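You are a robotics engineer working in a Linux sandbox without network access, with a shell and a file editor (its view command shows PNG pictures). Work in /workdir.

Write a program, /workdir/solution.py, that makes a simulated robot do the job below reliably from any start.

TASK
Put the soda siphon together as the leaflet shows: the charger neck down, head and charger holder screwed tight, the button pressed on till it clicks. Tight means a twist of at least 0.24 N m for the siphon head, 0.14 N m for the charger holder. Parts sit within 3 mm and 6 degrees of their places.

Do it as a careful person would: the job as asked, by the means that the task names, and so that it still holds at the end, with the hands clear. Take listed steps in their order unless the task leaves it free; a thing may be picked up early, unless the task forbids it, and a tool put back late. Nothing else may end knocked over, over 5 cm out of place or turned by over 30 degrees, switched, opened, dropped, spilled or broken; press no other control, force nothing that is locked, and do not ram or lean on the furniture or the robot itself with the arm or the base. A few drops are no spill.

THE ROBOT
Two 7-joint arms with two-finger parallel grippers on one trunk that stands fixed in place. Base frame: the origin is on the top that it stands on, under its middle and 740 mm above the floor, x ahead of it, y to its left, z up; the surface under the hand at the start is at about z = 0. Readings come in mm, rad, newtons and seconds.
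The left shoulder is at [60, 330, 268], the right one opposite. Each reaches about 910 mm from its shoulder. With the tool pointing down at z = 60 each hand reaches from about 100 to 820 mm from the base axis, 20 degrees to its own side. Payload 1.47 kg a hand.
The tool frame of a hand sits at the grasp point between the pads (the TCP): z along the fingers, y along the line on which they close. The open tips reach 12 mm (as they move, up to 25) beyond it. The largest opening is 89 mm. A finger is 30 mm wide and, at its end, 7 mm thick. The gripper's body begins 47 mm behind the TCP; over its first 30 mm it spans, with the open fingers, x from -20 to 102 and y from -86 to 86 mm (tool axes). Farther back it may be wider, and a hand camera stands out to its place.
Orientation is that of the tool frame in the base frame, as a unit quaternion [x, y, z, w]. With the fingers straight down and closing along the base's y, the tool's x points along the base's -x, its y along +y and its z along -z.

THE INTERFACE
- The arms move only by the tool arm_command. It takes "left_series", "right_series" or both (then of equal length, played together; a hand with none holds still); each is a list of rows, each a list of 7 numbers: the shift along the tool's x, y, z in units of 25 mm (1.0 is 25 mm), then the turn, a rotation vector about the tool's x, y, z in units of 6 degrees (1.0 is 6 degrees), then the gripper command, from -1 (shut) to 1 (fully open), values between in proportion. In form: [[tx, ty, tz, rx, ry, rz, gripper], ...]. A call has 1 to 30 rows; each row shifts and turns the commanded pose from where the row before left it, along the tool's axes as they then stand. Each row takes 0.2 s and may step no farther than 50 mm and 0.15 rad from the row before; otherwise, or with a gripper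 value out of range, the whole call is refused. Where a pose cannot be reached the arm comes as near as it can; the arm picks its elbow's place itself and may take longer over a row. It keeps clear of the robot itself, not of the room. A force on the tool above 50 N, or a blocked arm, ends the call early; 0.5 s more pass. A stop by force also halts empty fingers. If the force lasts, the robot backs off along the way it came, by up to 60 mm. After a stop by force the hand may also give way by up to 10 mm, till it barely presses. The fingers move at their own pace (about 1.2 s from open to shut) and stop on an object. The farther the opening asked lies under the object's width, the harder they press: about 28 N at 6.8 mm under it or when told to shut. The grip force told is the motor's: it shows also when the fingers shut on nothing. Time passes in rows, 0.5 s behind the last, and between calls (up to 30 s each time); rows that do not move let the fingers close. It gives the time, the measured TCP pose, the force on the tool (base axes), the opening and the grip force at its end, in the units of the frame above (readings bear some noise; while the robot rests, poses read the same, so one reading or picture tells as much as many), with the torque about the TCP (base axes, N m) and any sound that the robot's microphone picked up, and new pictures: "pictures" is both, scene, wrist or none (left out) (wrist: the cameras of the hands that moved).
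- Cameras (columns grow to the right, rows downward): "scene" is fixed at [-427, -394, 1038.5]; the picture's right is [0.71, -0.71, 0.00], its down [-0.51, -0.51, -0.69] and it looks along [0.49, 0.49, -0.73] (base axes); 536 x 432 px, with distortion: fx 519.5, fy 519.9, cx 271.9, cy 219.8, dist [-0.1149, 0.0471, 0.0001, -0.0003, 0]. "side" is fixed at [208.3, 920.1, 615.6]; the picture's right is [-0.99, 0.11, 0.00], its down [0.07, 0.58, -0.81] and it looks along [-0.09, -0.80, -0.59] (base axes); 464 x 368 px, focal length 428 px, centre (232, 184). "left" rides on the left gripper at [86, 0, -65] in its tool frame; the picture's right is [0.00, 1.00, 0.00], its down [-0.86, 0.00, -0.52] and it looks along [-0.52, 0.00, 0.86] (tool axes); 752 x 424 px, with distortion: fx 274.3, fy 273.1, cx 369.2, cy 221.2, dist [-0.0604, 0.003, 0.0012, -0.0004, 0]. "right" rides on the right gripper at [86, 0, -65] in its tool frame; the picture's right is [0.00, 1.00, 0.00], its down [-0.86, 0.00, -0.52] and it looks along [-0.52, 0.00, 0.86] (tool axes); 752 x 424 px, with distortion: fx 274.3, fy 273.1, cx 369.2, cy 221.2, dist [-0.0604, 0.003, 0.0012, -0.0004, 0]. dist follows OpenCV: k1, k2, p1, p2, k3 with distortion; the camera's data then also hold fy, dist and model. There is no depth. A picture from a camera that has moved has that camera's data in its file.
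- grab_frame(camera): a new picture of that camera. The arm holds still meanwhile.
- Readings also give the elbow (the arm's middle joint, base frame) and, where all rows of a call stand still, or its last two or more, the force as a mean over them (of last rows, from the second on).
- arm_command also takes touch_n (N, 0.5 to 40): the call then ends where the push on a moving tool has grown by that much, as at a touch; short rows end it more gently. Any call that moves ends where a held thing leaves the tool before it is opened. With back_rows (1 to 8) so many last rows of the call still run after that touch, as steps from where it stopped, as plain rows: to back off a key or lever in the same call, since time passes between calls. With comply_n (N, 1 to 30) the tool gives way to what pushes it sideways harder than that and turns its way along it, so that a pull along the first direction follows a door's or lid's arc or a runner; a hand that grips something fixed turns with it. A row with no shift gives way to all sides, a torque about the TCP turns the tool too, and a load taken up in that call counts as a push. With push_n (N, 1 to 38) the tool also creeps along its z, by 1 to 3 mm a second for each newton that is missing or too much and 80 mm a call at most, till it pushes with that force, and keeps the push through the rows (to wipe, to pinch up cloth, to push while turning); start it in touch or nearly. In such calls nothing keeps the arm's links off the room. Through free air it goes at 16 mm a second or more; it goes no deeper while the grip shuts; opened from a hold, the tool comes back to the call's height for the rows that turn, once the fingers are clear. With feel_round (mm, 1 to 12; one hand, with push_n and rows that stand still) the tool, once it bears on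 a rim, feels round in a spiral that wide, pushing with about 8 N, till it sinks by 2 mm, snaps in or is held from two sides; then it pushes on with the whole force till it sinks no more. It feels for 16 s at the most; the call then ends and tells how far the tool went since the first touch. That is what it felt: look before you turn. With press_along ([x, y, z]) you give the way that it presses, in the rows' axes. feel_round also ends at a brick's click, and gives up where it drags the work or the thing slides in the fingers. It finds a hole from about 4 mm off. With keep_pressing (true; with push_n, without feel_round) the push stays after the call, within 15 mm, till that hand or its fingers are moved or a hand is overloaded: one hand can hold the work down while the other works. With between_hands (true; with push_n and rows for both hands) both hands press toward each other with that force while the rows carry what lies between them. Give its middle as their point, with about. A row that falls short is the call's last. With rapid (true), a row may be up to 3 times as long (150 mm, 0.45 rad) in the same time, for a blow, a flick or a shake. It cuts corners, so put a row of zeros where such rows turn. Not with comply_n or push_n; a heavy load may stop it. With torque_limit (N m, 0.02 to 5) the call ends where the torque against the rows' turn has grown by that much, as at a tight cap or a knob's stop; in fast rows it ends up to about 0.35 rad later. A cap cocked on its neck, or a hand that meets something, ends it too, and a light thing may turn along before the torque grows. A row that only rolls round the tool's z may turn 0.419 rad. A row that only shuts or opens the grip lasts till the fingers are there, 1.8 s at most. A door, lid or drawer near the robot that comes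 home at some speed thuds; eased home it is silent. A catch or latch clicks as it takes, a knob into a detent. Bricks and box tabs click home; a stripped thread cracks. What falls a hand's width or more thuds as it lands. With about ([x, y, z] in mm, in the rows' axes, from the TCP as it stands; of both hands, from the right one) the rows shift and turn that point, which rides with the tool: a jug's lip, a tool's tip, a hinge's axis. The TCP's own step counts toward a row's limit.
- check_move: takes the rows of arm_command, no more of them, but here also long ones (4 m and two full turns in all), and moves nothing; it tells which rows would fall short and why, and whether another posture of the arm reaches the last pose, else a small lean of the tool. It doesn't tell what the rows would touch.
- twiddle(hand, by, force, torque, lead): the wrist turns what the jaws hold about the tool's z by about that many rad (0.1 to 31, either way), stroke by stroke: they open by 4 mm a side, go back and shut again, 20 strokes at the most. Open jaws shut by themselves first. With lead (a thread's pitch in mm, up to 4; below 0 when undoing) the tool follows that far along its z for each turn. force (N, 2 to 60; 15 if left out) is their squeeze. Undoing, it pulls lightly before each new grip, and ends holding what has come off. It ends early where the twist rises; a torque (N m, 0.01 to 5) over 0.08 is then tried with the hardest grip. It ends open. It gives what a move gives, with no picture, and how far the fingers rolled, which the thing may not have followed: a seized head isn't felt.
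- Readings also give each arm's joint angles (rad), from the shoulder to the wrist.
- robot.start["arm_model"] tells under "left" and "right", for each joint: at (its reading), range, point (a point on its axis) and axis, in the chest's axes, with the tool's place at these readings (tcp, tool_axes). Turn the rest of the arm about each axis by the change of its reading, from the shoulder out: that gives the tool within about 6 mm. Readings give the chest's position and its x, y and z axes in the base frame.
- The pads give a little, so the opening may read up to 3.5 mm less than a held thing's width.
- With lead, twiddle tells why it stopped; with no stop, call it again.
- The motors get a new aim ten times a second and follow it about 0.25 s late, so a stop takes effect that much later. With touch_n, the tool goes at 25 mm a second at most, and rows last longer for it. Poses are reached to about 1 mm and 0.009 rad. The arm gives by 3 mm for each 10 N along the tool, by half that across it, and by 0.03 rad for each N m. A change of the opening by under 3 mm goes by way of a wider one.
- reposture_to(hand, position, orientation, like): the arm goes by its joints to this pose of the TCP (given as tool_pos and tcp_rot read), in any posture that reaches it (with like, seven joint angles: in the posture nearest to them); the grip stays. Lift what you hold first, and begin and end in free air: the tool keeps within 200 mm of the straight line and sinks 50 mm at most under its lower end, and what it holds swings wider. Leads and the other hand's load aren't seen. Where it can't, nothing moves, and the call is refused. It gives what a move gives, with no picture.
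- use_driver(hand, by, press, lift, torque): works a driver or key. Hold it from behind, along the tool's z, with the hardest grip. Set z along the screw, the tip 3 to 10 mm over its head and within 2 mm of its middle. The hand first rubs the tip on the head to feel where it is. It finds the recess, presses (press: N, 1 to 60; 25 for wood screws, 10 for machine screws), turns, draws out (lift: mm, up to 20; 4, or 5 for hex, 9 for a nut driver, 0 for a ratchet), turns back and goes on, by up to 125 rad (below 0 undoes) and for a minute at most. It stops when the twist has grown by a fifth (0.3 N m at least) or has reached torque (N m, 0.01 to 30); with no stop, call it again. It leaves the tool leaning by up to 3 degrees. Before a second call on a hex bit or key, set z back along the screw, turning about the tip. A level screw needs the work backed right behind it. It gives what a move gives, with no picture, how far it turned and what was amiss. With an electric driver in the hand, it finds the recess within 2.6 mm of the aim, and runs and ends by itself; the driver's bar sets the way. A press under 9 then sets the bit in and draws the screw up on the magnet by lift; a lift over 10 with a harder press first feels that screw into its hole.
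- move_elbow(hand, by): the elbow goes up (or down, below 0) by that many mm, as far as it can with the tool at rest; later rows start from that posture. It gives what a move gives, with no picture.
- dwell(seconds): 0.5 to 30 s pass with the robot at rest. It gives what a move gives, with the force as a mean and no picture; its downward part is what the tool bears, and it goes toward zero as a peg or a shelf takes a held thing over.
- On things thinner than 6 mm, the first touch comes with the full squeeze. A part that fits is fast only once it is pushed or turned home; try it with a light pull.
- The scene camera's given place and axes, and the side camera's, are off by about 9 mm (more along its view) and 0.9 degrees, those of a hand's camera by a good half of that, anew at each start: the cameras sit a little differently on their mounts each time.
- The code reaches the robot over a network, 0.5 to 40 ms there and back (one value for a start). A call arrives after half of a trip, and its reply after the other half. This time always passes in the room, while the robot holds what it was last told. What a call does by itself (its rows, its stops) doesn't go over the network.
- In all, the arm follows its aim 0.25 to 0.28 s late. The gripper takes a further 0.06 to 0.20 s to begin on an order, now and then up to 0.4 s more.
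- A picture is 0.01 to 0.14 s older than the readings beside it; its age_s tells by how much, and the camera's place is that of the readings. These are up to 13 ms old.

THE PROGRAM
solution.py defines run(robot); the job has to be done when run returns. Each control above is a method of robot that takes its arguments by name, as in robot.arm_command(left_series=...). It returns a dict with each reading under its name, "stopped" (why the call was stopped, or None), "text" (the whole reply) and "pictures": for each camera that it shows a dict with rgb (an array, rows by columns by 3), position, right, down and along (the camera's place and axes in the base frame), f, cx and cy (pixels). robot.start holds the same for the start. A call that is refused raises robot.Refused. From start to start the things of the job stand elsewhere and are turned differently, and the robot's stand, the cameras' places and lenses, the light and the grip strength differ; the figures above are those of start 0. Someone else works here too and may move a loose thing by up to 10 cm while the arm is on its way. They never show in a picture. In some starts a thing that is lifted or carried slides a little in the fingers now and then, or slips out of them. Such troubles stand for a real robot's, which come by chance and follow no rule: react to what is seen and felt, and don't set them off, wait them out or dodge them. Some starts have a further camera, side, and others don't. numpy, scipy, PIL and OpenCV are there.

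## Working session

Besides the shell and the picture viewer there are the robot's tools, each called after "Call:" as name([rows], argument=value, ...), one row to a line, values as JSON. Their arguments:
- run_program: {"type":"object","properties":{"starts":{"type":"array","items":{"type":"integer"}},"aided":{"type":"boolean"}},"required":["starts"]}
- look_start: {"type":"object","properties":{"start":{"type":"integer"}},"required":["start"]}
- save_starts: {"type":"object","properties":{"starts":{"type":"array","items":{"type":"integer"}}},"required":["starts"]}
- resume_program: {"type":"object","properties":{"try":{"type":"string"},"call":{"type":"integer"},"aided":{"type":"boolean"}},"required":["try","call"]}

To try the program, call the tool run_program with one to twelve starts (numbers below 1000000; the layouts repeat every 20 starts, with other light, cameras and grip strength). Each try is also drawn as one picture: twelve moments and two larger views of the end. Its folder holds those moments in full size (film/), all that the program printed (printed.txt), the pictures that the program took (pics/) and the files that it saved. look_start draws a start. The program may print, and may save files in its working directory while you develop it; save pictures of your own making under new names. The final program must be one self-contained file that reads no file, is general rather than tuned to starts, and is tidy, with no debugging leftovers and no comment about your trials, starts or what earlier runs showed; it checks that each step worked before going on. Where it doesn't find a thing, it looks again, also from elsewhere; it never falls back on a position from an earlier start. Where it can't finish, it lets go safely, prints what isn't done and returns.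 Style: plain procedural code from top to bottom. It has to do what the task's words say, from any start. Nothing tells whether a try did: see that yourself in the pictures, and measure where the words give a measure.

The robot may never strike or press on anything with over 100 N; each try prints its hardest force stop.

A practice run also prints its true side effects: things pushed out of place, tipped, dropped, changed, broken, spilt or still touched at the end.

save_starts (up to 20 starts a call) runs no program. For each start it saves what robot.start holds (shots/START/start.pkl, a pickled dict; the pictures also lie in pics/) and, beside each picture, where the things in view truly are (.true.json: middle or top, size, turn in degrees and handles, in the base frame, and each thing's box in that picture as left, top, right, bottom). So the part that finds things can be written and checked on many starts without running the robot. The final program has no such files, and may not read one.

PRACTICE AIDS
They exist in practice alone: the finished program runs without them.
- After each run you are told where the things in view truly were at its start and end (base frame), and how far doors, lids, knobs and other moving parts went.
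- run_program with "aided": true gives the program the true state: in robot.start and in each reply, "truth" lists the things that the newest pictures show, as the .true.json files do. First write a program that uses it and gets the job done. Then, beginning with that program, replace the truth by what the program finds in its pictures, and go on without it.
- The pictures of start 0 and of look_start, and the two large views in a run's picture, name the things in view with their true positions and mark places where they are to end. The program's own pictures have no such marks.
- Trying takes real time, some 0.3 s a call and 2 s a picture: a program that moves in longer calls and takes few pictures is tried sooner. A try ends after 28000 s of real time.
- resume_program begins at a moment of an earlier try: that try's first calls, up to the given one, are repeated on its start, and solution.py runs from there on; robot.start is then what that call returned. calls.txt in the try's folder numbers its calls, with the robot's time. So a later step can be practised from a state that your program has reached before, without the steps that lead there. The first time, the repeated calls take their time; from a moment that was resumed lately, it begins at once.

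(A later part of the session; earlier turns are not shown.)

Call:
run_program(starts=[38,37,30,28,22,36], aided=true)

```text
start 38: the program ran to its end; ended at 1092 s after 593 calls; force stops 0; side effects: none; picture: runs/031_start38/film.png
truly, at the start (base frame, mm): siphon bottle middle [334.0, -496.0, 70.0], turned -6.0 degrees; level tube middle [101.0, -68.0, 21.0], turned -27.0 degrees; riser tube middle [91.0, -175.0, 74.0], turned -42.0 degrees; gasket ring middle [161.0, -371.0, 4.0], turned 43.0 degrees; gas charger middle [202.0, -12.0, 32.0], turned 143.0 degrees; siphon head middle [394.0, -205.0, 35.0], turned 128.0 degrees; push button middle [257.0, -129.0, 8.0], turned -58.0 degrees; charger holder middle [448.0, -432.0, 36.0], turned -64.0 degrees; soda siphon leaflet middle [550.0, -42.0, 133.0], turned -39.0 degrees
truly, at the end (base frame, mm): siphon bottle middle [354.0, -505.0, 70.0], turned -18.0 degrees; level tube middle [355.0, -506.0, 129.0], turned 151.0 degrees; riser tube middle [354.0, -506.0, 97.0], turned -54.0 degrees; gasket ring middle [354.0, -506.0, 156.0], turned 13.0 degrees; gas charger middle [354.0, -506.0, 206.0], turned -108.0 degrees; siphon head middle [377.0, -520.0, 163.0], turned -32.0 degrees; push button middle [389.0, -527.0, 182.0], turned -31.0 degrees; charger holder middle [354.0, -505.0, 210.0], turned -121.0 degrees

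start 37: the program ran to its end; ended at 752 s after 420 calls; force stops 0; side effects: none; picture: runs/031_start37/film.png
truly, at the start (base frame, mm): siphon bottle middle [157.0, 64.0, 70.0], turned 125.0 degrees; level tube middle [188.0, 151.0, 21.0], turned -48.0 degrees; riser tube middle [334.0, 353.0, 74.0], turned -78.0 degrees; gas charger middle [210.0, 249.0, 32.0], turned 96.0 degrees; siphon head middle [335.0, -378.0, 35.0], turned -85.0 degrees; push button middle [107.0, -160.0, 8.0], turned 29.0 degrees; charger holder middle [13.0, -246.0, 36.0], turned 61.0 degrees; tube holder middle [334.0, 353.0, 38.0], turned -78.0 degrees; soda siphon leaflet middle [502.0, -14.0, 133.0], turned -100.0 degrees
truly, at the end (base frame, mm): siphon bottle middle [165.0, 48.0, 70.0], turned -150.0 degrees; level tube middle [164.0, 47.0, 129.0], turned 178.0 degrees; gas charger middle [165.0, 47.0, 206.0], turned -9.0 degrees; siphon head middle [137.0, 43.0, 163.0], turned -170.0 degrees; push button middle [124.0, 40.0, 182.0], turned 24.0 degrees; charger holder middle [165.0, 48.0, 210.0], turned 176.0 degrees

start 30: the program ran to its end; ended at 854 s after 493 calls; force stops 0; side effects: none; picture: runs/031_start30/film.png
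truly, at the start (base frame, mm): siphon bottle middle [104.0, -96.0, 70.0], turned 37.0 degrees; level tube middle [260.0, -96.0, 21.0], turned -7.0 degrees; riser tube middle [218.0, 145.0, 74.0], turned -92.0 degrees; gasket ring middle [134.0, -191.0, 4.0], turned -107.0 degrees; gas charger middle [117.0, 195.0, 32.0], turned 44.0 degrees; siphon head middle [286.0, -280.0, 35.0], turned 72.0 degrees; push button middle [187.0, -203.0, 8.0], turned 100.0 degrees; charger holder middle [30.0, -462.0, 36.0], turned 84.0 degrees; soda siphon leaflet middle [556.0, -13.0, 133.0], turned -78.0 degrees; tube holder middle [218.0, 145.0, 38.0], turned -92.0 degrees
truly, at the end (base frame, mm): siphon bottle middle [104.0, -81.0, 70.0], turned -138.0 degrees; level tube middle [104.0, -82.0, 129.0], turned -171.0 degrees; riser tube middle [104.0, -82.0, 97.0], turned -30.0 degrees; gasket ring middle [104.0, -82.0, 156.0], turned 138.0 degrees; siphon head middle [81.0, -66.0, 163.0], turned 147.0 degrees; push button middle [69.0, -59.0, 182.0], turned 48.0 degrees; charger holder middle [104.0, -81.0, 210.0], turned -123.0 degrees

start 28: the program ran to its end; ended at 793 s after 455 calls; force stops 0; side effects: none; picture: runs/031_start28/film.png
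truly, at the start (base frame, mm): siphon bottle middle [235.0, -134.0, 70.0], turned -107.0 degrees; level tube middle [319.0, -108.0, 21.0], turned 46.0 degrees; riser tube middle [174.0, 116.0, 74.0], turned -109.0 degrees; gasket ring middle [57.0, -531.0, 4.0], turned -10.0 degrees; gas charger middle [105.0, -228.0, 32.0], turned -74.0 degrees; siphon head middle [128.0, -136.0, 35.0], turned 113.0 degrees; push button middle [55.0, -708.0, 8.0], turned -102.0 degrees; charger holder middle [25.0, -445.0, 36.0], turned -135.0 degrees; soda siphon leaflet middle [482.0, -227.0, 133.0], turned -86.0 degrees; tube holder middle [174.0, 116.0, 38.0], turned -109.0 degrees
truly, at the end (base frame, mm): siphon bottle middle [252.0, -129.0, 70.0], turned 66.0 degrees; level tube middle [252.0, -129.0, 129.0], turned 138.0 degrees; riser tube middle [252.0, -129.0, 97.0], turned 78.0 degrees; gasket ring middle [252.0, -129.0, 156.0], turned -61.0 degrees; gas charger middle [252.0, -129.0, 206.0], turned -166.0 degrees; siphon head middle [248.0, -101.0, 163.0], turned 98.0 degrees; push button middle [246.0, -88.0, 182.0], turned -13.0 degrees; charger holder middle [252.0, -129.0, 210.0], turned -44.0 degrees

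start 22: the program ran to its end; ended at 872 s after 553 calls; force stops 0; side effects: none; picture: runs/031_start22/film.png
truly, at the start (base frame, mm): siphon bottle middle [228.0, 177.0, 70.0], turned -151.0 degrees; level tube middle [172.0, 333.0, 21.0], turned -21.0 degrees; riser tube middle [374.0, 468.0, 74.0], turned -155.0 degrees; gasket ring middle [91.0, 88.0, 4.0], turned 73.0 degrees; gas charger middle [444.0, 305.0, 32.0], turned -38.0 degrees; siphon head middle [-111.0, -77.0, 35.0], turned -78.0 degrees; push button middle [135.0, 219.0, 8.0], turned 85.0 degrees; charger holder middle [-121.0, 245.0, 36.0], turned 143.0 degrees; tube holder middle [374.0, 468.0, 38.0], turned -155.0 degrees; soda siphon leaflet middle [467.0, 40.0, 133.0], turned -147.0 degrees
truly, at the end (base frame, mm): siphon bottle middle [236.0, 211.0, 70.0], turned -50.0 degrees; level tube middle [236.0, 211.0, 129.0], turned 0.0 degrees; riser tube middle [236.0, 210.0, 97.0], turned -95.0 degrees; gasket ring middle [236.0, 209.0, 156.0], turned -127.0 degrees; gas charger middle [236.0, 211.0, 206.0], turned -86.0 degrees; siphon head middle [248.0, 235.0, 163.0], turned 62.0 degrees; push button middle [255.0, 247.0, 182.0], turned 116.0 degrees; charger holder middle [236.0, 211.0, 210.0], turned -140.0 degrees; tube holder middle [374.0, 468.0, 38.0], turned -155.0 degrees

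start 36: the program ran to its end; ended at 1204 s after 736 calls; force stops 0; side effects: none; picture: runs/031_start36/film.png
truly, at the start (base frame, mm): siphon bottle middle [254.0, -195.0, 70.0], turned -139.0 degrees; level tube middle [178.0, 162.0, 21.0], turned 145.0 degrees; riser tube middle [226.0, 390.0, 74.0], turned -52.0 degrees; gasket ring middle [66.0, -99.0, 4.0], turned -109.0 degrees; gas charger middle [144.0, 108.0, 32.0], turned -70.0 degrees; siphon head middle [196.0, -407.0, 35.0], turned 29.0 degrees; push button middle [233.0, -117.0, 8.0], turned -48.0 degrees; charger holder middle [169.0, -183.0, 36.0], turned -102.0 degrees; soda siphon leaflet middle [540.0, -30.0, 133.0], turned -78.0 degrees; tube holder middle [226.0, 390.0, 38.0], turned -52.0 degrees
truly, at the end (base frame, mm): siphon bottle middle [272.0, -235.0, 70.0], turned -48.0 degrees; level tube middle [272.0, -235.0, 129.0], turned 118.0 degrees; riser tube middle [272.0, -235.0, 97.0], turned 43.0 degrees; gas charger middle [272.0, -236.0, 206.0], turned 88.0 degrees; siphon head middle [245.0, -242.0, 163.0], turned -166.0 degrees; push button middle [232.0, -245.0, 182.0], turned 102.0 degrees; charger holder middle [272.0, -235.0, 210.0], turned -46.0 degrees
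```

```bash
cd /workdir && cat dev/p1_arm.py
```

```text
"""Assemble the soda siphon: level tube, riser tube, gasket, head, button, charger, charger holder.

Units are mm, rad and newtons, in the base frame unless a name says otherwise.
"""
import math

import cv2
import numpy as np
from scipy import ndimage
from scipy.optimize import least_squares
from scipy.spatial import cKDTree
from scipy.spatial.transform import Rotation

HANDS = ('left', 'right')
UP = np.array([0.0, 0.0, 1.0])

state = {}   # the robot, its newest readings, what each hand holds, the hand cameras' mounts
world = {}   # name of a loose thing -> its pose, as last seen or set down
stack = {}   # name of a part that sits on the bottle -> its pose in the bottle's frame


class Trouble(Exception):
    """A step did not work, but may be tried again."""


class Stuck(Exception):
    """The job cannot go on."""


# ---------------------------------------------------------------- small geometry

def yaw_of(rot):
    return math.atan2(rot[1, 0], rot[0, 0])


def tilt_of(rot):
    return math.acos(np.clip(rot[2, 2], -1, 1))


def unit(v):
    return v / np.linalg.norm(v, axis=-1, keepdims=True)


def turn_by(vector):
    return Rotation.from_rotvec(vector).as_matrix()


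def turn_of(rot):
    return Rotation.from_matrix(rot).as_rotvec()


def heading(angle):
    return np.array([math.cos(angle), math.sin(angle), 0.0])


def tool_down(yaw, lean=0.0):
    """The tool pointing down, its camera looking toward yaw, its fingers leaning toward yaw."""
    return turn_by(UP * yaw) @ turn_by([0.0, -lean, 0.0]) @ np.diag([-1.0, 1.0, -1.0])


def standing(x, y, z=0.0, yaw=0.0):
    """The pose of an upright thing: the middle of its foot, and its axes."""
    return np.array([x, y, z], float), turn_by(UP * yaw)


def compose(outer, inner):
    return outer[0] + outer[1] @ inner[0], outer[1] @ inner[1]


def invert(pose):
    return -pose[1].T @ pose[0], pose[1].T


def shifted(pose, by):
    return pose[0] + np.asarray(by, float), pose[1]


# ---------------------------------------------------------------- kinematics

JOINT_POINTS = np.array([[0, 0, 0], [0, 0, 0], [0, 0, 293], [52.5, 0, 293],
                         [-25, 0, 635.5], [-25, 0, 635.5], [-101, 0, 732.5]])
TCP_AT_ZERO = np.array([-101, 0, 882.3])
TOOL_AT_ZERO = np.diag([-1.0, -1.0, 1.0])
JOINT_LOW = np.array([-3.054, -2.024, -3.054, -0.052, -3.054, -1.658, -3.054])
JOINT_HIGH = np.array([3.054, 2.059, 3.054, 3.159, 3.054, 3.106, 3.054])
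MIRROR = {'left': -1.0, 'right': 1.0}
WIDEST = 88.7


def shoulder(hand):
    return np.array([60.0, -330.0 * MIRROR[hand], 268.0])


def link_frames(hand, joints):
    """Turn and shift of each link from its place at zero angles, for many postures at once."""
    count = len(joints)
    rot, shift = np.tile(np.eye(3), (count, 1, 1)), np.tile(shoulder(hand), (count, 1))
    rots, shifts = [], []
    for i in range(7):
        angle = joints[:, i] * (MIRROR[hand] if i % 2 == 0 else 1.0)
        a, b = (0, 1) if i % 2 == 0 else (2, 0)
        turn = np.tile(np.eye(3), (count, 1, 1))
        turn[:, a, a] = turn[:, b, b] = np.cos(angle)
        turn[:, b, a], turn[:, a, b] = np.sin(angle), -np.sin(angle)
        pivot = shift + rot @ JOINT_POINTS[i]
        rot = rot @ turn
        shift = pivot - rot @ JOINT_POINTS[i]
        rots.append(rot)
        shifts.append(shift)
    return np.stack(rots, 1), np.stack(shifts, 1)


def tool_poses(hand, joints):
    rots, shifts = link_frames(hand, joints)
    return shifts[:, 6] + rots[:, 6] @ TCP_AT_ZERO, rots[:, 6] @ TOOL_AT_ZERO


def solve_joints(hand, places, rots, seeds, rounds=22):
    """Postures near the seeds that reach the poses, and which of them do."""
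    joints = np.array(seeds, float)
    for _ in range(rounds):
        link_rots, shifts = link_frames(hand, joints)
        tcp = shifts[:, 6] + link_rots[:, 6] @ TCP_AT_ZERO
        left_over = rots @ (link_rots[:, 6] @ TOOL_AT_ZERO).transpose(0, 2, 1)
        miss = np.hstack([(places - tcp) / 300, turn_of(left_over)])
        axes = np.stack([link_rots[:, i, :, 1] if i % 2 else link_rots[:, i, :, 2] * MIRROR[hand]
                         for i in range(7)], 1)
        pivots = shifts + np.einsum('nijk,ik->nij', link_rots, JOINT_POINTS)
        slope = np.concatenate([np.cross(axes, tcp[:, None] - pivots) / 300, axes], 2)
        normal = slope.transpose(0, 2, 1) @ slope + 1e-3 * np.eye(6)
        step = (slope @ np.linalg.solve(normal, miss[..., None]))[..., 0]
        step /= np.maximum(1, np.abs(step).max(1, keepdims=True) / 0.4)
        joints = np.clip(joints + step, JOINT_LOW + 0.04, JOINT_HIGH - 0.04)
    return joints, np.linalg.norm(miss, axis=1) < 3e-3


def seed_joints(hand, places, rots, swing):
    """Elbow-up postures that face the poses, the elbow swung aside by an angle."""
    wrists = places - 220 * rots[:, :, 2] - shoulder(hand)
    joints = np.tile([0.0, -0.3, 0.0, 2.1, 0.0, 1.3, 0.0], (len(places), 1))
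    joints[:, 0] = MIRROR[hand] * np.arctan2(wrists[:, 1], wrists[:, 0]) + swing
    joints[:, 2] = -swing
    rest = tool_poses(hand, joints)[1].transpose(0, 2, 1) @ rots
    joints[:, 6] = MIRROR[hand] * np.arctan2(rest[:, 1, 0] - rest[:, 0, 1], rest[:, 0, 0] + rest[:, 1, 1])
    return np.clip(joints, JOINT_LOW + 0.04, JOINT_HIGH - 0.04)


# ---------------------------------------------------------------- the robot's and the things' bulk

# link, x, y, z, radius: the right arm at zero angles; the left one is its mirror image
ARM_BALLS = np.array([
    [0, 0, 0, -60, 50], [0, 0, 0, 0, 54], [0, 0, 40, 0, 52],
    [1, 0, 85, 0, 52], [1, 0, 85, 60, 52], [1, 0, 70, 115, 50], [1, 0, 15, 130, 50],
    [2, 0, 0, 190, 50], [2, 25, 0, 245, 50], [2, 52, 0, 293, 52],
    [3, 52, -50, 293, 50], [3, 52, -95, 293, 48], [3, 10, -100, 350, 45], [3, -25, -90, 405, 48],
    [3, -25, -20, 415, 50], [3, -25, 0, 465, 48],
    [4, -25, 0, 510, 46], [4, -25, -50, 555, 36], [4, -25, -80, 600, 38], [4, -25, -65, 636, 44],
    [5, -25, -5, 636, 48], [5, -65, 0, 630, 48], [5, -101, 0, 615, 46], [5, -98, 0, 670, 46]])

# foot, axis, height, radius: the mast between the arms, and the arms' bases
FIXED_CYLINDERS = [
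    ([0, 0, 0], UP, 64, 50), ([0, 0, 0], UP, 90, 38), ([-88, 0, 86], UP, 36, 33),
    ([0, 0, 105], unit(np.array([-160.0, 0, 595])), 620, 24), ([-160, 0, 700], UP, 200, 26),
    ([-110, 0, 800], UP, 180, 95)]
for side in (330, -330):
    FIXED_CYLINDERS += [([60, side, 0], UP, 215, 49), ([60, side, 0], UP, 14, 66), ([-8, side, 0], UP, 65, 30)]
BRACKET_FOOT, BRACKET_SIZE = np.array([-7.0, 0.0, 88.0]), (162.0, 54.0, 24.0)
FIXED_BALLS = np.array([[*(np.array(foot) + axis * z), radius * 1.08] for foot, axis, height, radius in FIXED_CYLINDERS if height > 60
                        for z in np.linspace(min(0.7 * radius, height / 2), height - 0.4 * radius, 2 + int(2 * height / radius))])

# foot, height, radius of the upright cylinders that enclose each part
BULK = {
    'bottle': [((0, 0, 0), 122, 30), ((0, 0, 122), 18, 19)],
    'level tube': [((0, 0, 0), 41, 16)],
    'riser tube': [((0, 0, 0), 120, 6), ((0, 0, 120), 16, 13)],
    'gasket': [((0, 0, 0), 8, 15.5)],
    'head': [((0, 0, 0), 48, 25.5), ((0, 0, 48), 22, 13.5), ((41, 0, 25), 21, 11), ((41, 0, 46), 9, 5), ((61, 0, 26), 13, 8), ((74, 0, 13), 22, 9)],
    'button': [((0, 0, 0), 15, 9.5)],
    'charger': [((0, 0, 0), 64, 9)],
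    'holder': [((0, 0, 0), 72, 18)],
    'rack': [((0, 0, 0), 75, 10)],
}
TABLE_SIZE = (850.0, 1300.0)
RACK_SIZE = (220.0, 70.0, 40.0)
LEAFLET_SIZE = (420.0, 198.0, 265.0)
LEAFLET_SLOPE = math.radians(60)


def tip_reach(width):
    """How far the finger tips reach beyond the TCP at an opening; they swing on an arc."""
    return math.sqrt(55.0 ** 2 - (35.5 - (WIDEST - width) / 2) ** 2) - 30.0


def hand_balls(width):
    """x, y, z, radius in the tool frame, from the wrist to the finger tips."""
    half, tip = width / 2, tip_reach(width)
    balls = [[0, 0, -175, 43], [0, 0, -140, 43], [0, 46, -165, 14], [0, -46, -165, 14], [-40, 0, -100, 29],
             [96, 0, -80, 25], [62, 0, -108, 12], [0, 0, -70, 24]]
    for s in (-1, 1):
        balls += [[0, s * 18, -108, 35], [0, s * 29, -70, 25], [0, s * (43 + 0.37 * width), -40 - 0.31 * width, 13],
                  [0, s * (32 + 0.42 * width), -31 - 0.25 * width, 14], [0, s * (half + 12), tip - 46, 15]]
        balls += [[x, s * (half + 6.5), tip - back, 6.5] for x in (-8.5, 0, 8.5) for back in (32, 23, 14)]
        balls += [[x, s * (half + 3.5), tip - 3.5, 3.5] for x in (-11.5, -4, 4, 11.5)]
    return np.array(balls, float)


def load_balls(name, grip):
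    """Balls round a held part; grip is its pose in the tool frame."""
    balls = []
    for foot, height, radius in BULK[name]:
        inset = min(height / 2, 0.7 * radius)
        for z in np.linspace(inset, height - inset, 1 + int(height / max(radius, 8))):
            balls.append([*(grip[0] + grip[1] @ (np.array(foot) + UP * z)), radius])
    return np.array(balls)


def robot_balls(hand, joints, in_tool):
    rots, shifts = link_frames(hand, joints)
    links = ARM_BALLS[:, 0].astype(int)
    arm = np.einsum('nkij,kj->nki', rots[:, links], ARM_BALLS[:, 1:4] * [1, MIRROR[hand], 1]) + shifts[:, links]
    on_last_link = in_tool[:, :3] @ TOOL_AT_ZERO.T + TCP_AT_ZERO
    tool = on_last_link @ rots[:, 6].transpose(0, 2, 1) + shifts[:, 6, None]
    return np.concatenate([arm, tool], 1), np.concatenate([ARM_BALLS[:, 4], in_tool[:, 3]])


def cylinder_distance(points, foot, axis, height, radius):
    offset = points - np.asarray(foot, float)
    along = offset @ axis
    out = np.sqrt(np.maximum(np.einsum('...i,...i', offset, offset) - along ** 2, 0)) - radius
    over = np.abs(along - height / 2) - height / 2
    return np.hypot(np.maximum(out, 0), np.maximum(over, 0)) + np.minimum(np.maximum(out, over), 0)


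def box_distance(local, size):
    out = np.abs(local - UP * size[2] / 2) - np.array(size) / 2
    return np.linalg.norm(np.maximum(out, 0), axis=-1) + np.minimum(out.max(-1), 0)


def pieces_of(name, pose):
    """A thing and, for the bottle, the parts that sit on it by now, each with its pose."""
    return [(name, pose)] + [(part, compose(pose, place)) for part, place in stack.items() if name == 'bottle']


def thing_distance(points, name, pose):
    local = (points - pose[0]) @ pose[1]
    if name == 'leaflet':
        before_face = local[..., 2] * math.cos(LEAFLET_SLOPE) - (local[..., 1] + LEAFLET_SIZE[1] / 2) * math.sin(LEAFLET_SLOPE)
        return np.maximum(box_distance(local, LEAFLET_SIZE), before_face) - 4
    distance = np.min([cylinder_distance(points, place + rot @ foot, rot[:, 2], height, radius)
                       for piece, (place, rot) in pieces_of(name, pose) for foot, height, radius in BULK[piece]], 0)
    return np.minimum(distance, box_distance(local, RACK_SIZE) - 2) if name == 'rack' else distance


def room_distance(points, skip=()):
    """Distance of points from the things on the table and from the robot's fixed parts."""
    distance = np.min([cylinder_distance(points, *cylinder) for cylinder in FIXED_CYLINDERS], 0)
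    distance = np.minimum(distance, box_distance(points - BRACKET_FOOT, BRACKET_SIZE))
    for name, pose in world.items():
        if name not in skip:
            distance = np.minimum(distance, thing_distance(points, name, pose))
    return distance


def wall_distance(points):
    """The wall runs along the table's far edge."""
    centre, axes = state['table']
    return TABLE_SIZE[0] / 2 - 10 - (points - centre) @ axes[:, 0]


def base_distance(points):
    """Distance from the zone round each arm's base that the robot does not let a hand enter."""
    along = np.maximum(np.abs(points[..., 0] - 52) - 22, 0)
    return np.sqrt(along ** 2 + (np.abs(points[..., 1]) - 330) ** 2 + (points[..., 2] - 64) ** 2) - 74


def on_table(points, margin):
    centre, axes = state['table']
    return (np.abs((points - centre) @ axes)[..., :2] < np.array(TABLE_SIZE) / 2 - margin).all(-1)


def ball_gaps(centres, radii, other_centres, other_radii):
    squares = (np.einsum('nki,nki->nk', centres, centres)[:, :, None] - 2 * centres @ other_centres.transpose(0, 2, 1)
               + np.einsum('nki,nki->nk', other_centres, other_centres)[:, None])
    return (np.sqrt(np.maximum(squares, 0)) - radii[:, None] - other_radii).min((1, 2))


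def clearance(hand, joints, width, load=None, near=(), table=True, beside=None):
    """The least gap that each posture leaves to the room, the other arm and the arm itself.

    The things named in near may be all but touched. Without table, so may the table, by fingers and load.
    Beside is the other arm's posture, if not its present one."""
    if len(joints) > 200:
        return np.concatenate([clearance(hand, joints[i:i + 200], width, load, near, table, beside)
                               for i in range(0, len(joints), 200)])
    in_tool = hand_balls(width) if load is None else np.vstack([hand_balls(width), load_balls(*load)])
    centres, radii = robot_balls(hand, joints, in_tool)
    wrist, flange = 16, len(ARM_BALLS)
    gap = (room_distance(centres[:, 7:], near) - radii[7:]).min(1)
    fingers = slice(flange, flange + len(hand_balls(width)))
    closes = [(thing_distance(centres[:, 7:], name, world[name]) - radii[7:]).min(1) for name in near]
    for close in closes + [(base_distance(centres[:, fingers]) - radii[fingers]).min(1) - 3]:
        gap = np.minimum(gap, np.where(close > -2, close + 18, close))
    heights = centres[:, 7:, 2] - radii[7:] - state['keep above']
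    gap = np.minimum(gap, heights[:, :None if table else flange + 1].min(1))
    gap = np.minimum(gap, (wall_distance(centres) - radii).min(1))
    gap = np.minimum(gap, np.hypot(*(centres[:, 20, :2] - shoulder(hand)[:2]).T) - 40)
    gap = np.minimum(gap, ball_gaps(centres[:, wrist:], radii[wrist:], centres[:, :7], radii[:7]) - 4)
    gap = np.minimum(gap, ball_gaps(centres[:, flange + 4:], radii[flange + 4:], centres[:, 7:17], radii[7:17]))
    other = other_hand(hand)
    others, other_radii = robot_balls(other, (joints_of(other) if beside is None else beside)[None], hand_balls(WIDEST))
    return np.minimum(gap, ball_gaps(centres, radii, others, other_radii) - 6)


# ---------------------------------------------------------------- readings and plain moves

def other_hand(hand):
    return 'right' if hand == 'left' else 'left'


def joints_of(hand):
    return np.array(state['now'][hand + '_joint angles'], float)


def tool_of(hand):
    now = state['now']
    return np.array(now[hand + '_tool_pos'], float), Rotation.from_quat(now[hand + '_tcp_rot']).as_matrix()


def opening_of(hand):
    return state['now'][hand + '_opening']


def grip_value(width):
    return float(np.clip(2 * width / WIDEST - 1, -1, 1))


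def rows_to(hand, goal, stride, twist=0.12, start=None):
    """Rows that lead the tool straight to a pose, from where it stands or from another start."""
    place, rot = start or tool_of(hand)
    way, turn = goal[0] - place, turn_of(rot.T @ goal[1])
    count = max(1, math.ceil(np.linalg.norm(way) / stride), math.ceil(np.linalg.norm(turn) / twist))
    rows = []
    for _ in range(count):
        step = np.concatenate([rot.T @ way / count / 25, np.degrees(turn) / count / 6])
        rows.append([*map(float, step), grip_value(state['width'][hand])])
        rot = rot @ turn_by(turn / count)
    return rows


def in_reach(hand, path):
    """Whether the robot itself says that it can follow a path from where the tool stands."""
    rows = [row for start, goal in zip([None] + path[1:], path[1:]) for row in rows_to(hand, goal, 25.0, 0.5, start)]
    text = state['robot'].check_move(**{hand + '_series': rows[:30]})['text'] if rows else ''
    if 'fall short' in text: log('  check_move:', text[:200])  #DEV
    return 'fall short' not in text


def roll_rows(hand, angle, step):
    count = max(1, math.ceil(abs(angle) / step))
    return [[0.0] * 5 + [math.degrees(angle / count) / 6, grip_value(state['width'][hand])] for _ in range(count)]


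def still_rows(hand, count):
    return [[0.0] * 6 + [grip_value(state['width'][hand])] for _ in range(count)]


def take_reply(hand, reply):
    """Note a move's readings and sounds, and whether the hand still has its load. Returns why it was stopped."""
    state['now'] = reply
    state['heard'] += ' '.join(line for line in reply['text'].splitlines() if line.startswith('heard'))
    log_call(hand)  #DEV
    if state['load'][hand] and (opening_of(hand) < 4 or 'left the tool' in (reply['stopped'] or '')):
        name, grip = state['load'][hand]
        state['load'][hand], state['last seen'][name] = None, compose(tool_of(hand), grip)[0]
        raise Trouble(f'the {name} left the fingers')
    return reply['stopped']


def play(hand, rows, **options):
    """Run rows; returns why they were stopped, or None."""
    for first in range(0, len(rows), 30):
        stopped = take_reply(hand, state['robot'].arm_command(**{hand + '_series': rows[first:first + 30]}, **options))
        if stopped:
            return stopped
    return None


def slide(hand, goal, stride=20.0, within=4.0):
    """Move the tool straight through free air, and once or twice more if it ends too far from the goal."""
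    for _ in range(3):
        if play(hand, rows_to(hand, goal, stride) + still_rows(hand, int(within < 1))):
            raise Trouble(f'the {hand} hand was stopped on its way')
        off = np.linalg.norm(tool_of(hand)[0] - goal[0])
        if off < within or off > 12:
            break
    if off > 5:
        raise Trouble(f'the {hand} hand fell short')


def feel_toward(hand, goal, force, stride=4.0):
    """Move the tool straight to a pose, but only till it touches something. Returns whether it did."""
    touched = bool(play(hand, rows_to(hand, goal, stride), touch_n=force))
    if not touched and np.linalg.norm(tool_of(hand)[0] - goal[0]) > 5:
        raise Trouble(f'the {hand} hand fell short')
    return touched


def set_fingers(hand, width):
    if width != state['width'][hand]:
        state['width'][hand] = width
        play(hand, still_rows(hand, 1))


# ---------------------------------------------------------------- planned moves

# joints 2 to 6 of an arm that is drawn up, loosely and tightly
FOLDS = [(-0.45, 0.0, 1.95, 0.0, 1.65), (-0.9, 0.0, 2.2, 0.0, 1.8)]
JOINT_SWEEP = np.array([1, 1, 1, 1, 0.7, 0.7, 0.35])   # how much room a turn of each joint sweeps


def raised(hand, joints, fold):
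    """A posture high over the table that faces the same way."""
    wrist = robot_balls(hand, joints[None], np.zeros((0, 4)))[0][0, 20] - shoulder(hand)
    return np.array([MIRROR[hand] * math.atan2(wrist[1], wrist[0]), *fold, joints[6]])


def passing_postures(hand, start, goal, count, scatter):
    """Postures, by chance, that a route may pass: near its ends, and high up between them."""
    dice = state['dice']
    overs = np.array([[raised(hand, end, fold) for end in (start, goal)] for fold in FOLDS])
    ends = overs[0] + dice.uniform(-0.2, 1.2, (count, 1, 1)) * (overs[1] - overs[0])
    share = dice.uniform(-1, 2, (count, 1))
    postures = (ends[:, 0] + np.clip(share, 0, 1) * (ends[:, 1] - ends[:, 0])
                + np.maximum(-share, 0) * (start - ends[:, 0]) + np.maximum(share - 1, 0) * (goal - ends[:, 1]))
    postures += scatter * dice.normal(size=(count, 7)) * dice.uniform(0, 1, (count, 1)) * [0.4, 0.3, 0.4, 0.3, 0.3, 0.3, 0.9]
    return np.clip(postures, JOINT_LOW + 0.1, JOINT_HIGH - 0.1)


def nearby_postures(hand, tree, count):
    """Postures, by chance, with the tool a little higher than and aside from where routes of a tree end."""
    dice = state['dice']
    tips = np.array([tree[k][-1] for k in dice.integers(len(tree), size=count)])
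    places, rots = tool_poses(hand, tips)
    return solve_joints(hand, places + dice.normal(70 * UP, 70, (count, 3)), rots, tips + dice.normal(0, 0.1, (count, 7)), 4)[0]


def advance(starts, targets, clear):
    """Which share of the way from each start to its target is clear."""
    starts, ways = np.broadcast_arrays(starts, targets - starts)
    counts = 1 + (np.abs(ways * JOINT_SWEEP).max(1) / 0.04).astype(int)
    done, alive = np.zeros(len(ways), int), np.arange(len(ways))
    while len(alive):
        shares = np.minimum((done[alive, None] + np.arange(1, 7)) / counts[alive, None], 1)
        postures = starts[alive, None] + shares[..., None] * ways[alive, None]
        passed = np.cumprod(clear(postures.reshape(-1, 7)).reshape(shares.shape), 1)
        done[alive] += passed.sum(1)
        alive = alive[passed.all(1) & (done[alive] < counts[alive])]
    return np.minimum(done / counts, 1)


def grow(tree, targets, clear):
    """Add to a tree of routes one toward each target. Returns the new routes, and which of them reach their targets."""
    tips = np.array([route[-1] for route in tree])
    nearest = np.linalg.norm((targets[:, None] - tips) * JOINT_SWEEP, axis=2).argmin(1)
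    shares = advance(tips[nearest], targets, clear)
    stops = tips[nearest] + np.where(shares < 1, 0.8 * shares, 1)[:, None] * (targets - tips[nearest])
    routes = [tree[k] + [stop] for k, stop in zip(nearest, stops)]
    tree += [route for route, share in zip(routes, shares) if share > 0]
    return routes, shares == 1


def route_length(route):
    return np.linalg.norm(np.diff(route, axis=0) * JOINT_SWEEP, axis=1).sum()


def shortened(route, clear):
    """A route with its corners cut where that is clear."""
    stops = np.vstack([np.linspace(a, b, 3, endpoint=False) for a, b in zip(route, route[1:])] + [route[-1]])
    kept = [0]
    while kept[-1] < len(stops) - 1:
        reached = np.flatnonzero(advance(stops[kept[-1]], stops[kept[-1] + 1:], clear) == 1)
        kept.append(kept[-1] + 1 + max(reached, default=0))
    return list(stops[kept])


def find_route(hand, goal, width, load):
    """Postures to pass on the way to a goal posture, or None. Routes are grown from both ends till two meet."""
    ends = np.array([joints_of(hand), goal])
    end_places, end_gaps = tool_poses(hand, ends)[0], clearance(hand, ends, width, load)

    def clear(postures):
        """A route keeps 22 mm clear, but near its ends it need be no clearer than they are."""
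        far = np.linalg.norm(tool_poses(hand, postures)[0][:, None] - end_places, axis=2)
        return clearance(hand, postures, width, load) >= np.minimum((end_gaps - 1.5 + 0.12 * far).min(1), 22)

    if end_gaps[1] < 1:
        return None
    if advance(ends[0], ends[1:], clear)[0] == 1:
        return [goal]
    trees = [[ends[0]]], [[ends[1]]]
    for attempt in range(80):
        side = attempt % 2
        targets = [passing_postures(hand, *ends, 16, min(0.7 + 0.1 * attempt, 2.0)), nearby_postures(hand, trees[side], 10)]
        outward = grow(trees[side], np.vstack(targets + state['trail'][hand][-6:] * (attempt < 6)), clear)[0]
        inward, met = grow(trees[1 - side], np.array([route[-1] for route in outward]), clear)
        if met.any():
            route = min((outward[k] + inward[k][-2::-1] for k in np.flatnonzero(met)), key=route_length)
            return shortened(shortened(route if side else route[::-1], clear)[::-1], clear)[1:]
    return None


def travel(hand, goal):
    """Go by the joints to a posture; returns whether the arm got there."""
    route = find_route(hand, goal, opening_of(hand), state['load'][hand])
    if route is None:
        log('no route', hand, goal)  #DEV
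        return False
    last = joints_of(hand)
    for corner in route:
        state['trail'][hand].append(last)
        legs = 1 + int(max(np.abs(corner - last)[:6].max() / 1.0, abs(corner[6] - last[6]) / 2.6))
        for joints in np.linspace(last, corner, legs + 1)[1:]:
            places, rots = tool_poses(hand, joints[None])
            try:
                reply = state['robot'].reposture_to(
                    hand=hand, position=places[0].tolist(),
                    orientation=Rotation.from_matrix(rots[0]).as_quat().tolist(), like=joints.tolist())
            except state['robot'].Refused as refusal:
                log('refused', hand, places[0], joints, refusal)  #DEV
                return False
            if take_reply(hand, reply):
                return False
            log_posture(hand, joints)  #DEV
        last = corner
    return True


def park_postures(hand):
    """Drawn-up postures that keep off the wall, those turned farthest to the arm's own side first."""
    roll = float(np.clip(joints_of(hand)[6], -2.0, 2.0))
    postures = np.array([[bearing, *fold, roll] for bearing in np.arange(-1.1, 1.0, 0.25) for fold in FOLDS])
    centres, radii = robot_balls(hand, postures * [1, 1, 1, 1, 1, 1, 0], np.array([[0, 0, -80, 125.0]]))
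    return postures[(wall_distance(centres) - radii).min(1) > 25]


def park(hand, postures=None):
    for goal in park_postures(hand)[:6] if postures is None else postures:
        if np.abs(joints_of(hand) - goal)[:6].max() < 0.05 or travel(hand, goal):
            return True
    return False


def rate_paths(hand, paths, width, load, near, beside):
    """Rate paths, each a list of tool poses joined by straight moves. The load counts at a path's start only.

    Returns (rating, index, postures), best first, for those that are in reach and clear."""
    swings = (0.0, -0.9, 0.9)
    places = np.array([[pose[0] for pose in path] for path in paths] * len(swings))
    rots = np.array([[pose[1] for pose in path] for path in paths] * len(swings))
    postures = np.zeros((*places.shape[:2], 7))
    postures[:, -1] = seed_joints(hand, places[:, -1], rots[:, -1], np.repeat(swings, len(paths)))
    gap = np.full(len(places), 30.0)
    alive = np.flatnonzero(np.linalg.norm(places[:, -1] - shoulder(hand), axis=1) < 950)
    for k in reversed(range(places.shape[1])):
        if not len(alive):
            return []
        last = k == places.shape[1] - 1
        seeds = postures[alive, k if last else k + 1]
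        postures[alive, k], reached = solve_joints(hand, places[alive, k], rots[alive, k], seeds, 22 if last else 6)
        alive = alive[reached]
        if len(alive):
            gaps = clearance(hand, postures[alive, k], width, None if k else load, near if k else (), False, beside)
            gap[alive] = np.minimum(gap[alive], gaps)
            alive = alive[gap[alive] > 2]
    margin = np.minimum(postures - JOINT_LOW, JOINT_HIGH - postures).min((1, 2))
    stretched, cramped = np.maximum(0.7 - postures[:, :, 3].min(1), 0), postures[:, :, 3].max(1) > 2.94
    rating = (np.minimum(gap, 22) + 40 * np.minimum(margin, 0.35) - 30 * stretched - 6 * cramped
              - 2.5 * np.abs(postures[:, -1, 2]) - 2.5 * np.abs(postures[:, -1, 4]))
    return [(rating[i], i % len(paths), postures[i]) for i in alive[np.argsort(-rating[alive])]]


def waiting_posture(hand, choice):
    """Where an arm may wait: from 0, far to its own side, to 1, far to the other."""
    postures = park_postures(hand)
    return postures[round(choice * (len(postures) - 1))]


def best_way(hand, paths, width, near, beside, load=None):
    """The best path for a hand while the other arm has the posture beside, leaving out those tried in vain; or None."""
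    for rating, i, postures in rate_paths(hand, paths, width, load, near, beside) if paths else ():
        if not any(hand == other and np.abs((postures[0] - tried) * [1, 1, 1, 1, 1, 1, 0.15]).max() < 0.25
                   for other, tried in state['tried']):
            return {'rating': rating, 'hand': hand, 'path': paths[i], 'postures': postures, 'width': width, 'beside': beside}
    return None


def best_of(ways):
    return max(filter(None, ways), key=lambda way: way['rating'], default=None)


def set_out(plan, *arguments):
    """Plan a way and bring its hand to the start of it; plan anew where the arms cannot get there."""
    for _ in range(8):
        way = plan(*arguments)
        if way is None:
            state['tried'].clear()
            break
        hand, other = way['hand'], other_hand(way['hand'])
        log(plan.__name__, *[a for a in arguments[:1] if isinstance(a, str)], hand, 'rating %.0f' % way['rating'], way['postures'][0], 'tool z', way['path'][-1][1][:, 2])  #DEV
        state['tried'].append((hand, way['postures'][0]))
        if state['load'][hand] is None:
            set_fingers(hand, way['width'])
        if way['beside'] is None or park(other, [way['beside']]) or (park(hand) and park(other, [way['beside']])):
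            if travel(hand, way['postures'][0]) and in_reach(hand, way['path']):
                return way
    raise Trouble('the arms found no way there')
```

```bash
cd /workdir && for s in 38 37 30 28 22 36; do echo "=== $s"; grep -E "ASKEW|binds|Trouble|heard|screwed|assembled|Stopped|At the end|While" runs/031_start$s/printed.txt | cut -c1-220; done
```

```text
=== 38
[195]   call right [ 323.9 -490.4  321.8] F [-0.1 -0.1 -0.3] Tz -0.02 w 0.0 22.8 stopped (right hand): the held thing left the tool; the commanded pose is now the measured ['heard: thud, thud']
Trouble: the riser tube left the fingers.
Trouble: the riser tube is not on its seat.
Trouble: the head left the fingers.
[537] ASKEW head 9
The head is screwed on with 0.45 N m.
[758]   call right [ 309.2 -515.8  201.3] F [-0.2  0.6 -1. ] Tz 0.0 w 18.9 27.5 stopped in row 8 (right hand): the force on the tool changed by as much as was asked; the  ['heard: snap']
[758]   lowered button short -0.9 aside [ 0.22 -0.34] [-0.2  0.6 -1. ] heard: snap
Trouble: the holder is not where it was.
[835] ASKEW holder 9
The holder is screwed on with 0.23 N m.
The siphon is assembled.
=== 37
[235] ASKEW head 5
The head is screwed on with 0.39 N m.
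[463]   call left [150.9  13.3 204.2] F [-1.   0.1 -0.9] Tz 0.02 w 19.0 27.8 stopped in row 8 (left hand): the force on the tool changed by as much as was asked; the c ['heard: snap']
[463]   lowered button short 0.2 aside [ 0.63 -0.97] [-1.   0.1 -0.9] heard: snap
[522] ASKEW holder 5
The holder is screwed on with 0.23 N m.
The siphon is assembled.
=== 30
[144]   call right [113.6 -98.7 322.3] F [ 0.3 -0.6 -1. ] Tz 0.02 w 0.0 22.2 stopped (right hand): the held thing left the tool; the commanded pose is now the measured ['heard: thud, thud']
Trouble: the riser tube left the fingers.
Trouble: the riser tube is not on its seat.
[331] ASKEW head 3
The head is screwed on with 0.38 N m.
[561]   call left [ 60.  -87.2 204.7] F [0.  1.1 1.8] Tz 0.0 w 18.6 27.6  ['heard: snap']
[562]   lowered button short -0.9 aside [-0.89 -0.6 ] [0.6 0.6 1.5] heard: snap
[634] ASKEW holder 3
The holder is screwed on with 0.23 N m.
The siphon is assembled.
=== 28
[225] ASKEW head 9
The head is screwed on with 0.40 N m.
[464]   call right [205.3 -99.9 201.2] F [-0.4 -0.5 -0.2] Tz -0.02 w 19.2 22.4 stopped in row 8 (right hand): the force on the tool changed by as much as was asked; the  ['heard: snap']
[464]   lowered button short -0.3 aside [-0.46 -0.18] [-0.4 -0.5 -0.2] heard: snap
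[541] ASKEW holder 9
The holder is screwed on with 0.24 N m.
The siphon is assembled.
=== 22
Trouble: the fingers missed the level tube.
Trouble: the level tube is not where it was.
[267] ASKEW head 3
Trouble: the right hand fell short.
While drawing back, the right hand fell short.
The head is screwed on with 0.40 N m.
[596]   call left [217.9 248.5 205.8] F [-0.4 -0.1  0.7] Tz 0.02 w 18.8 25.5 stopped in row 8 (left hand): the force on the tool changed by as much as was asked; the c ['heard: snap']
[596]   lowered button short -0.2 aside [0.39 0.06] [-0.4 -0.1  0.7] heard: snap
[648] ASKEW holder 3
The holder is screwed on with 0.22 N m.
The siphon is assembled.
=== 36
Trouble: the fingers missed the gasket.
Trouble: the gasket is not where it was.
[255] ASKEW head 5
The head is screwed on with 0.40 N m.
[466]   call left [ 292.  -215.2  203.8] F [ 0.9 -0.3 -0.4] Tz 0.0 w 19.1 24.5 stopped in row 8 (left hand): the force on the tool changed by as much as was asked; the c ['heard: snap']
[466]   lowered button short -0.5 aside [ 0.27 -0.22] [ 0.9 -0.3 -0.4] heard: snap
[544] ASKEW holder 5
The holder binds; turning it back.
Trouble: the holder does not screw down.
The holder binds; turning it back.
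The holder binds; turning it back.
The holder binds; turning it back.
The holder is screwed on with 0.24 N m.
The siphon is assembled.
```

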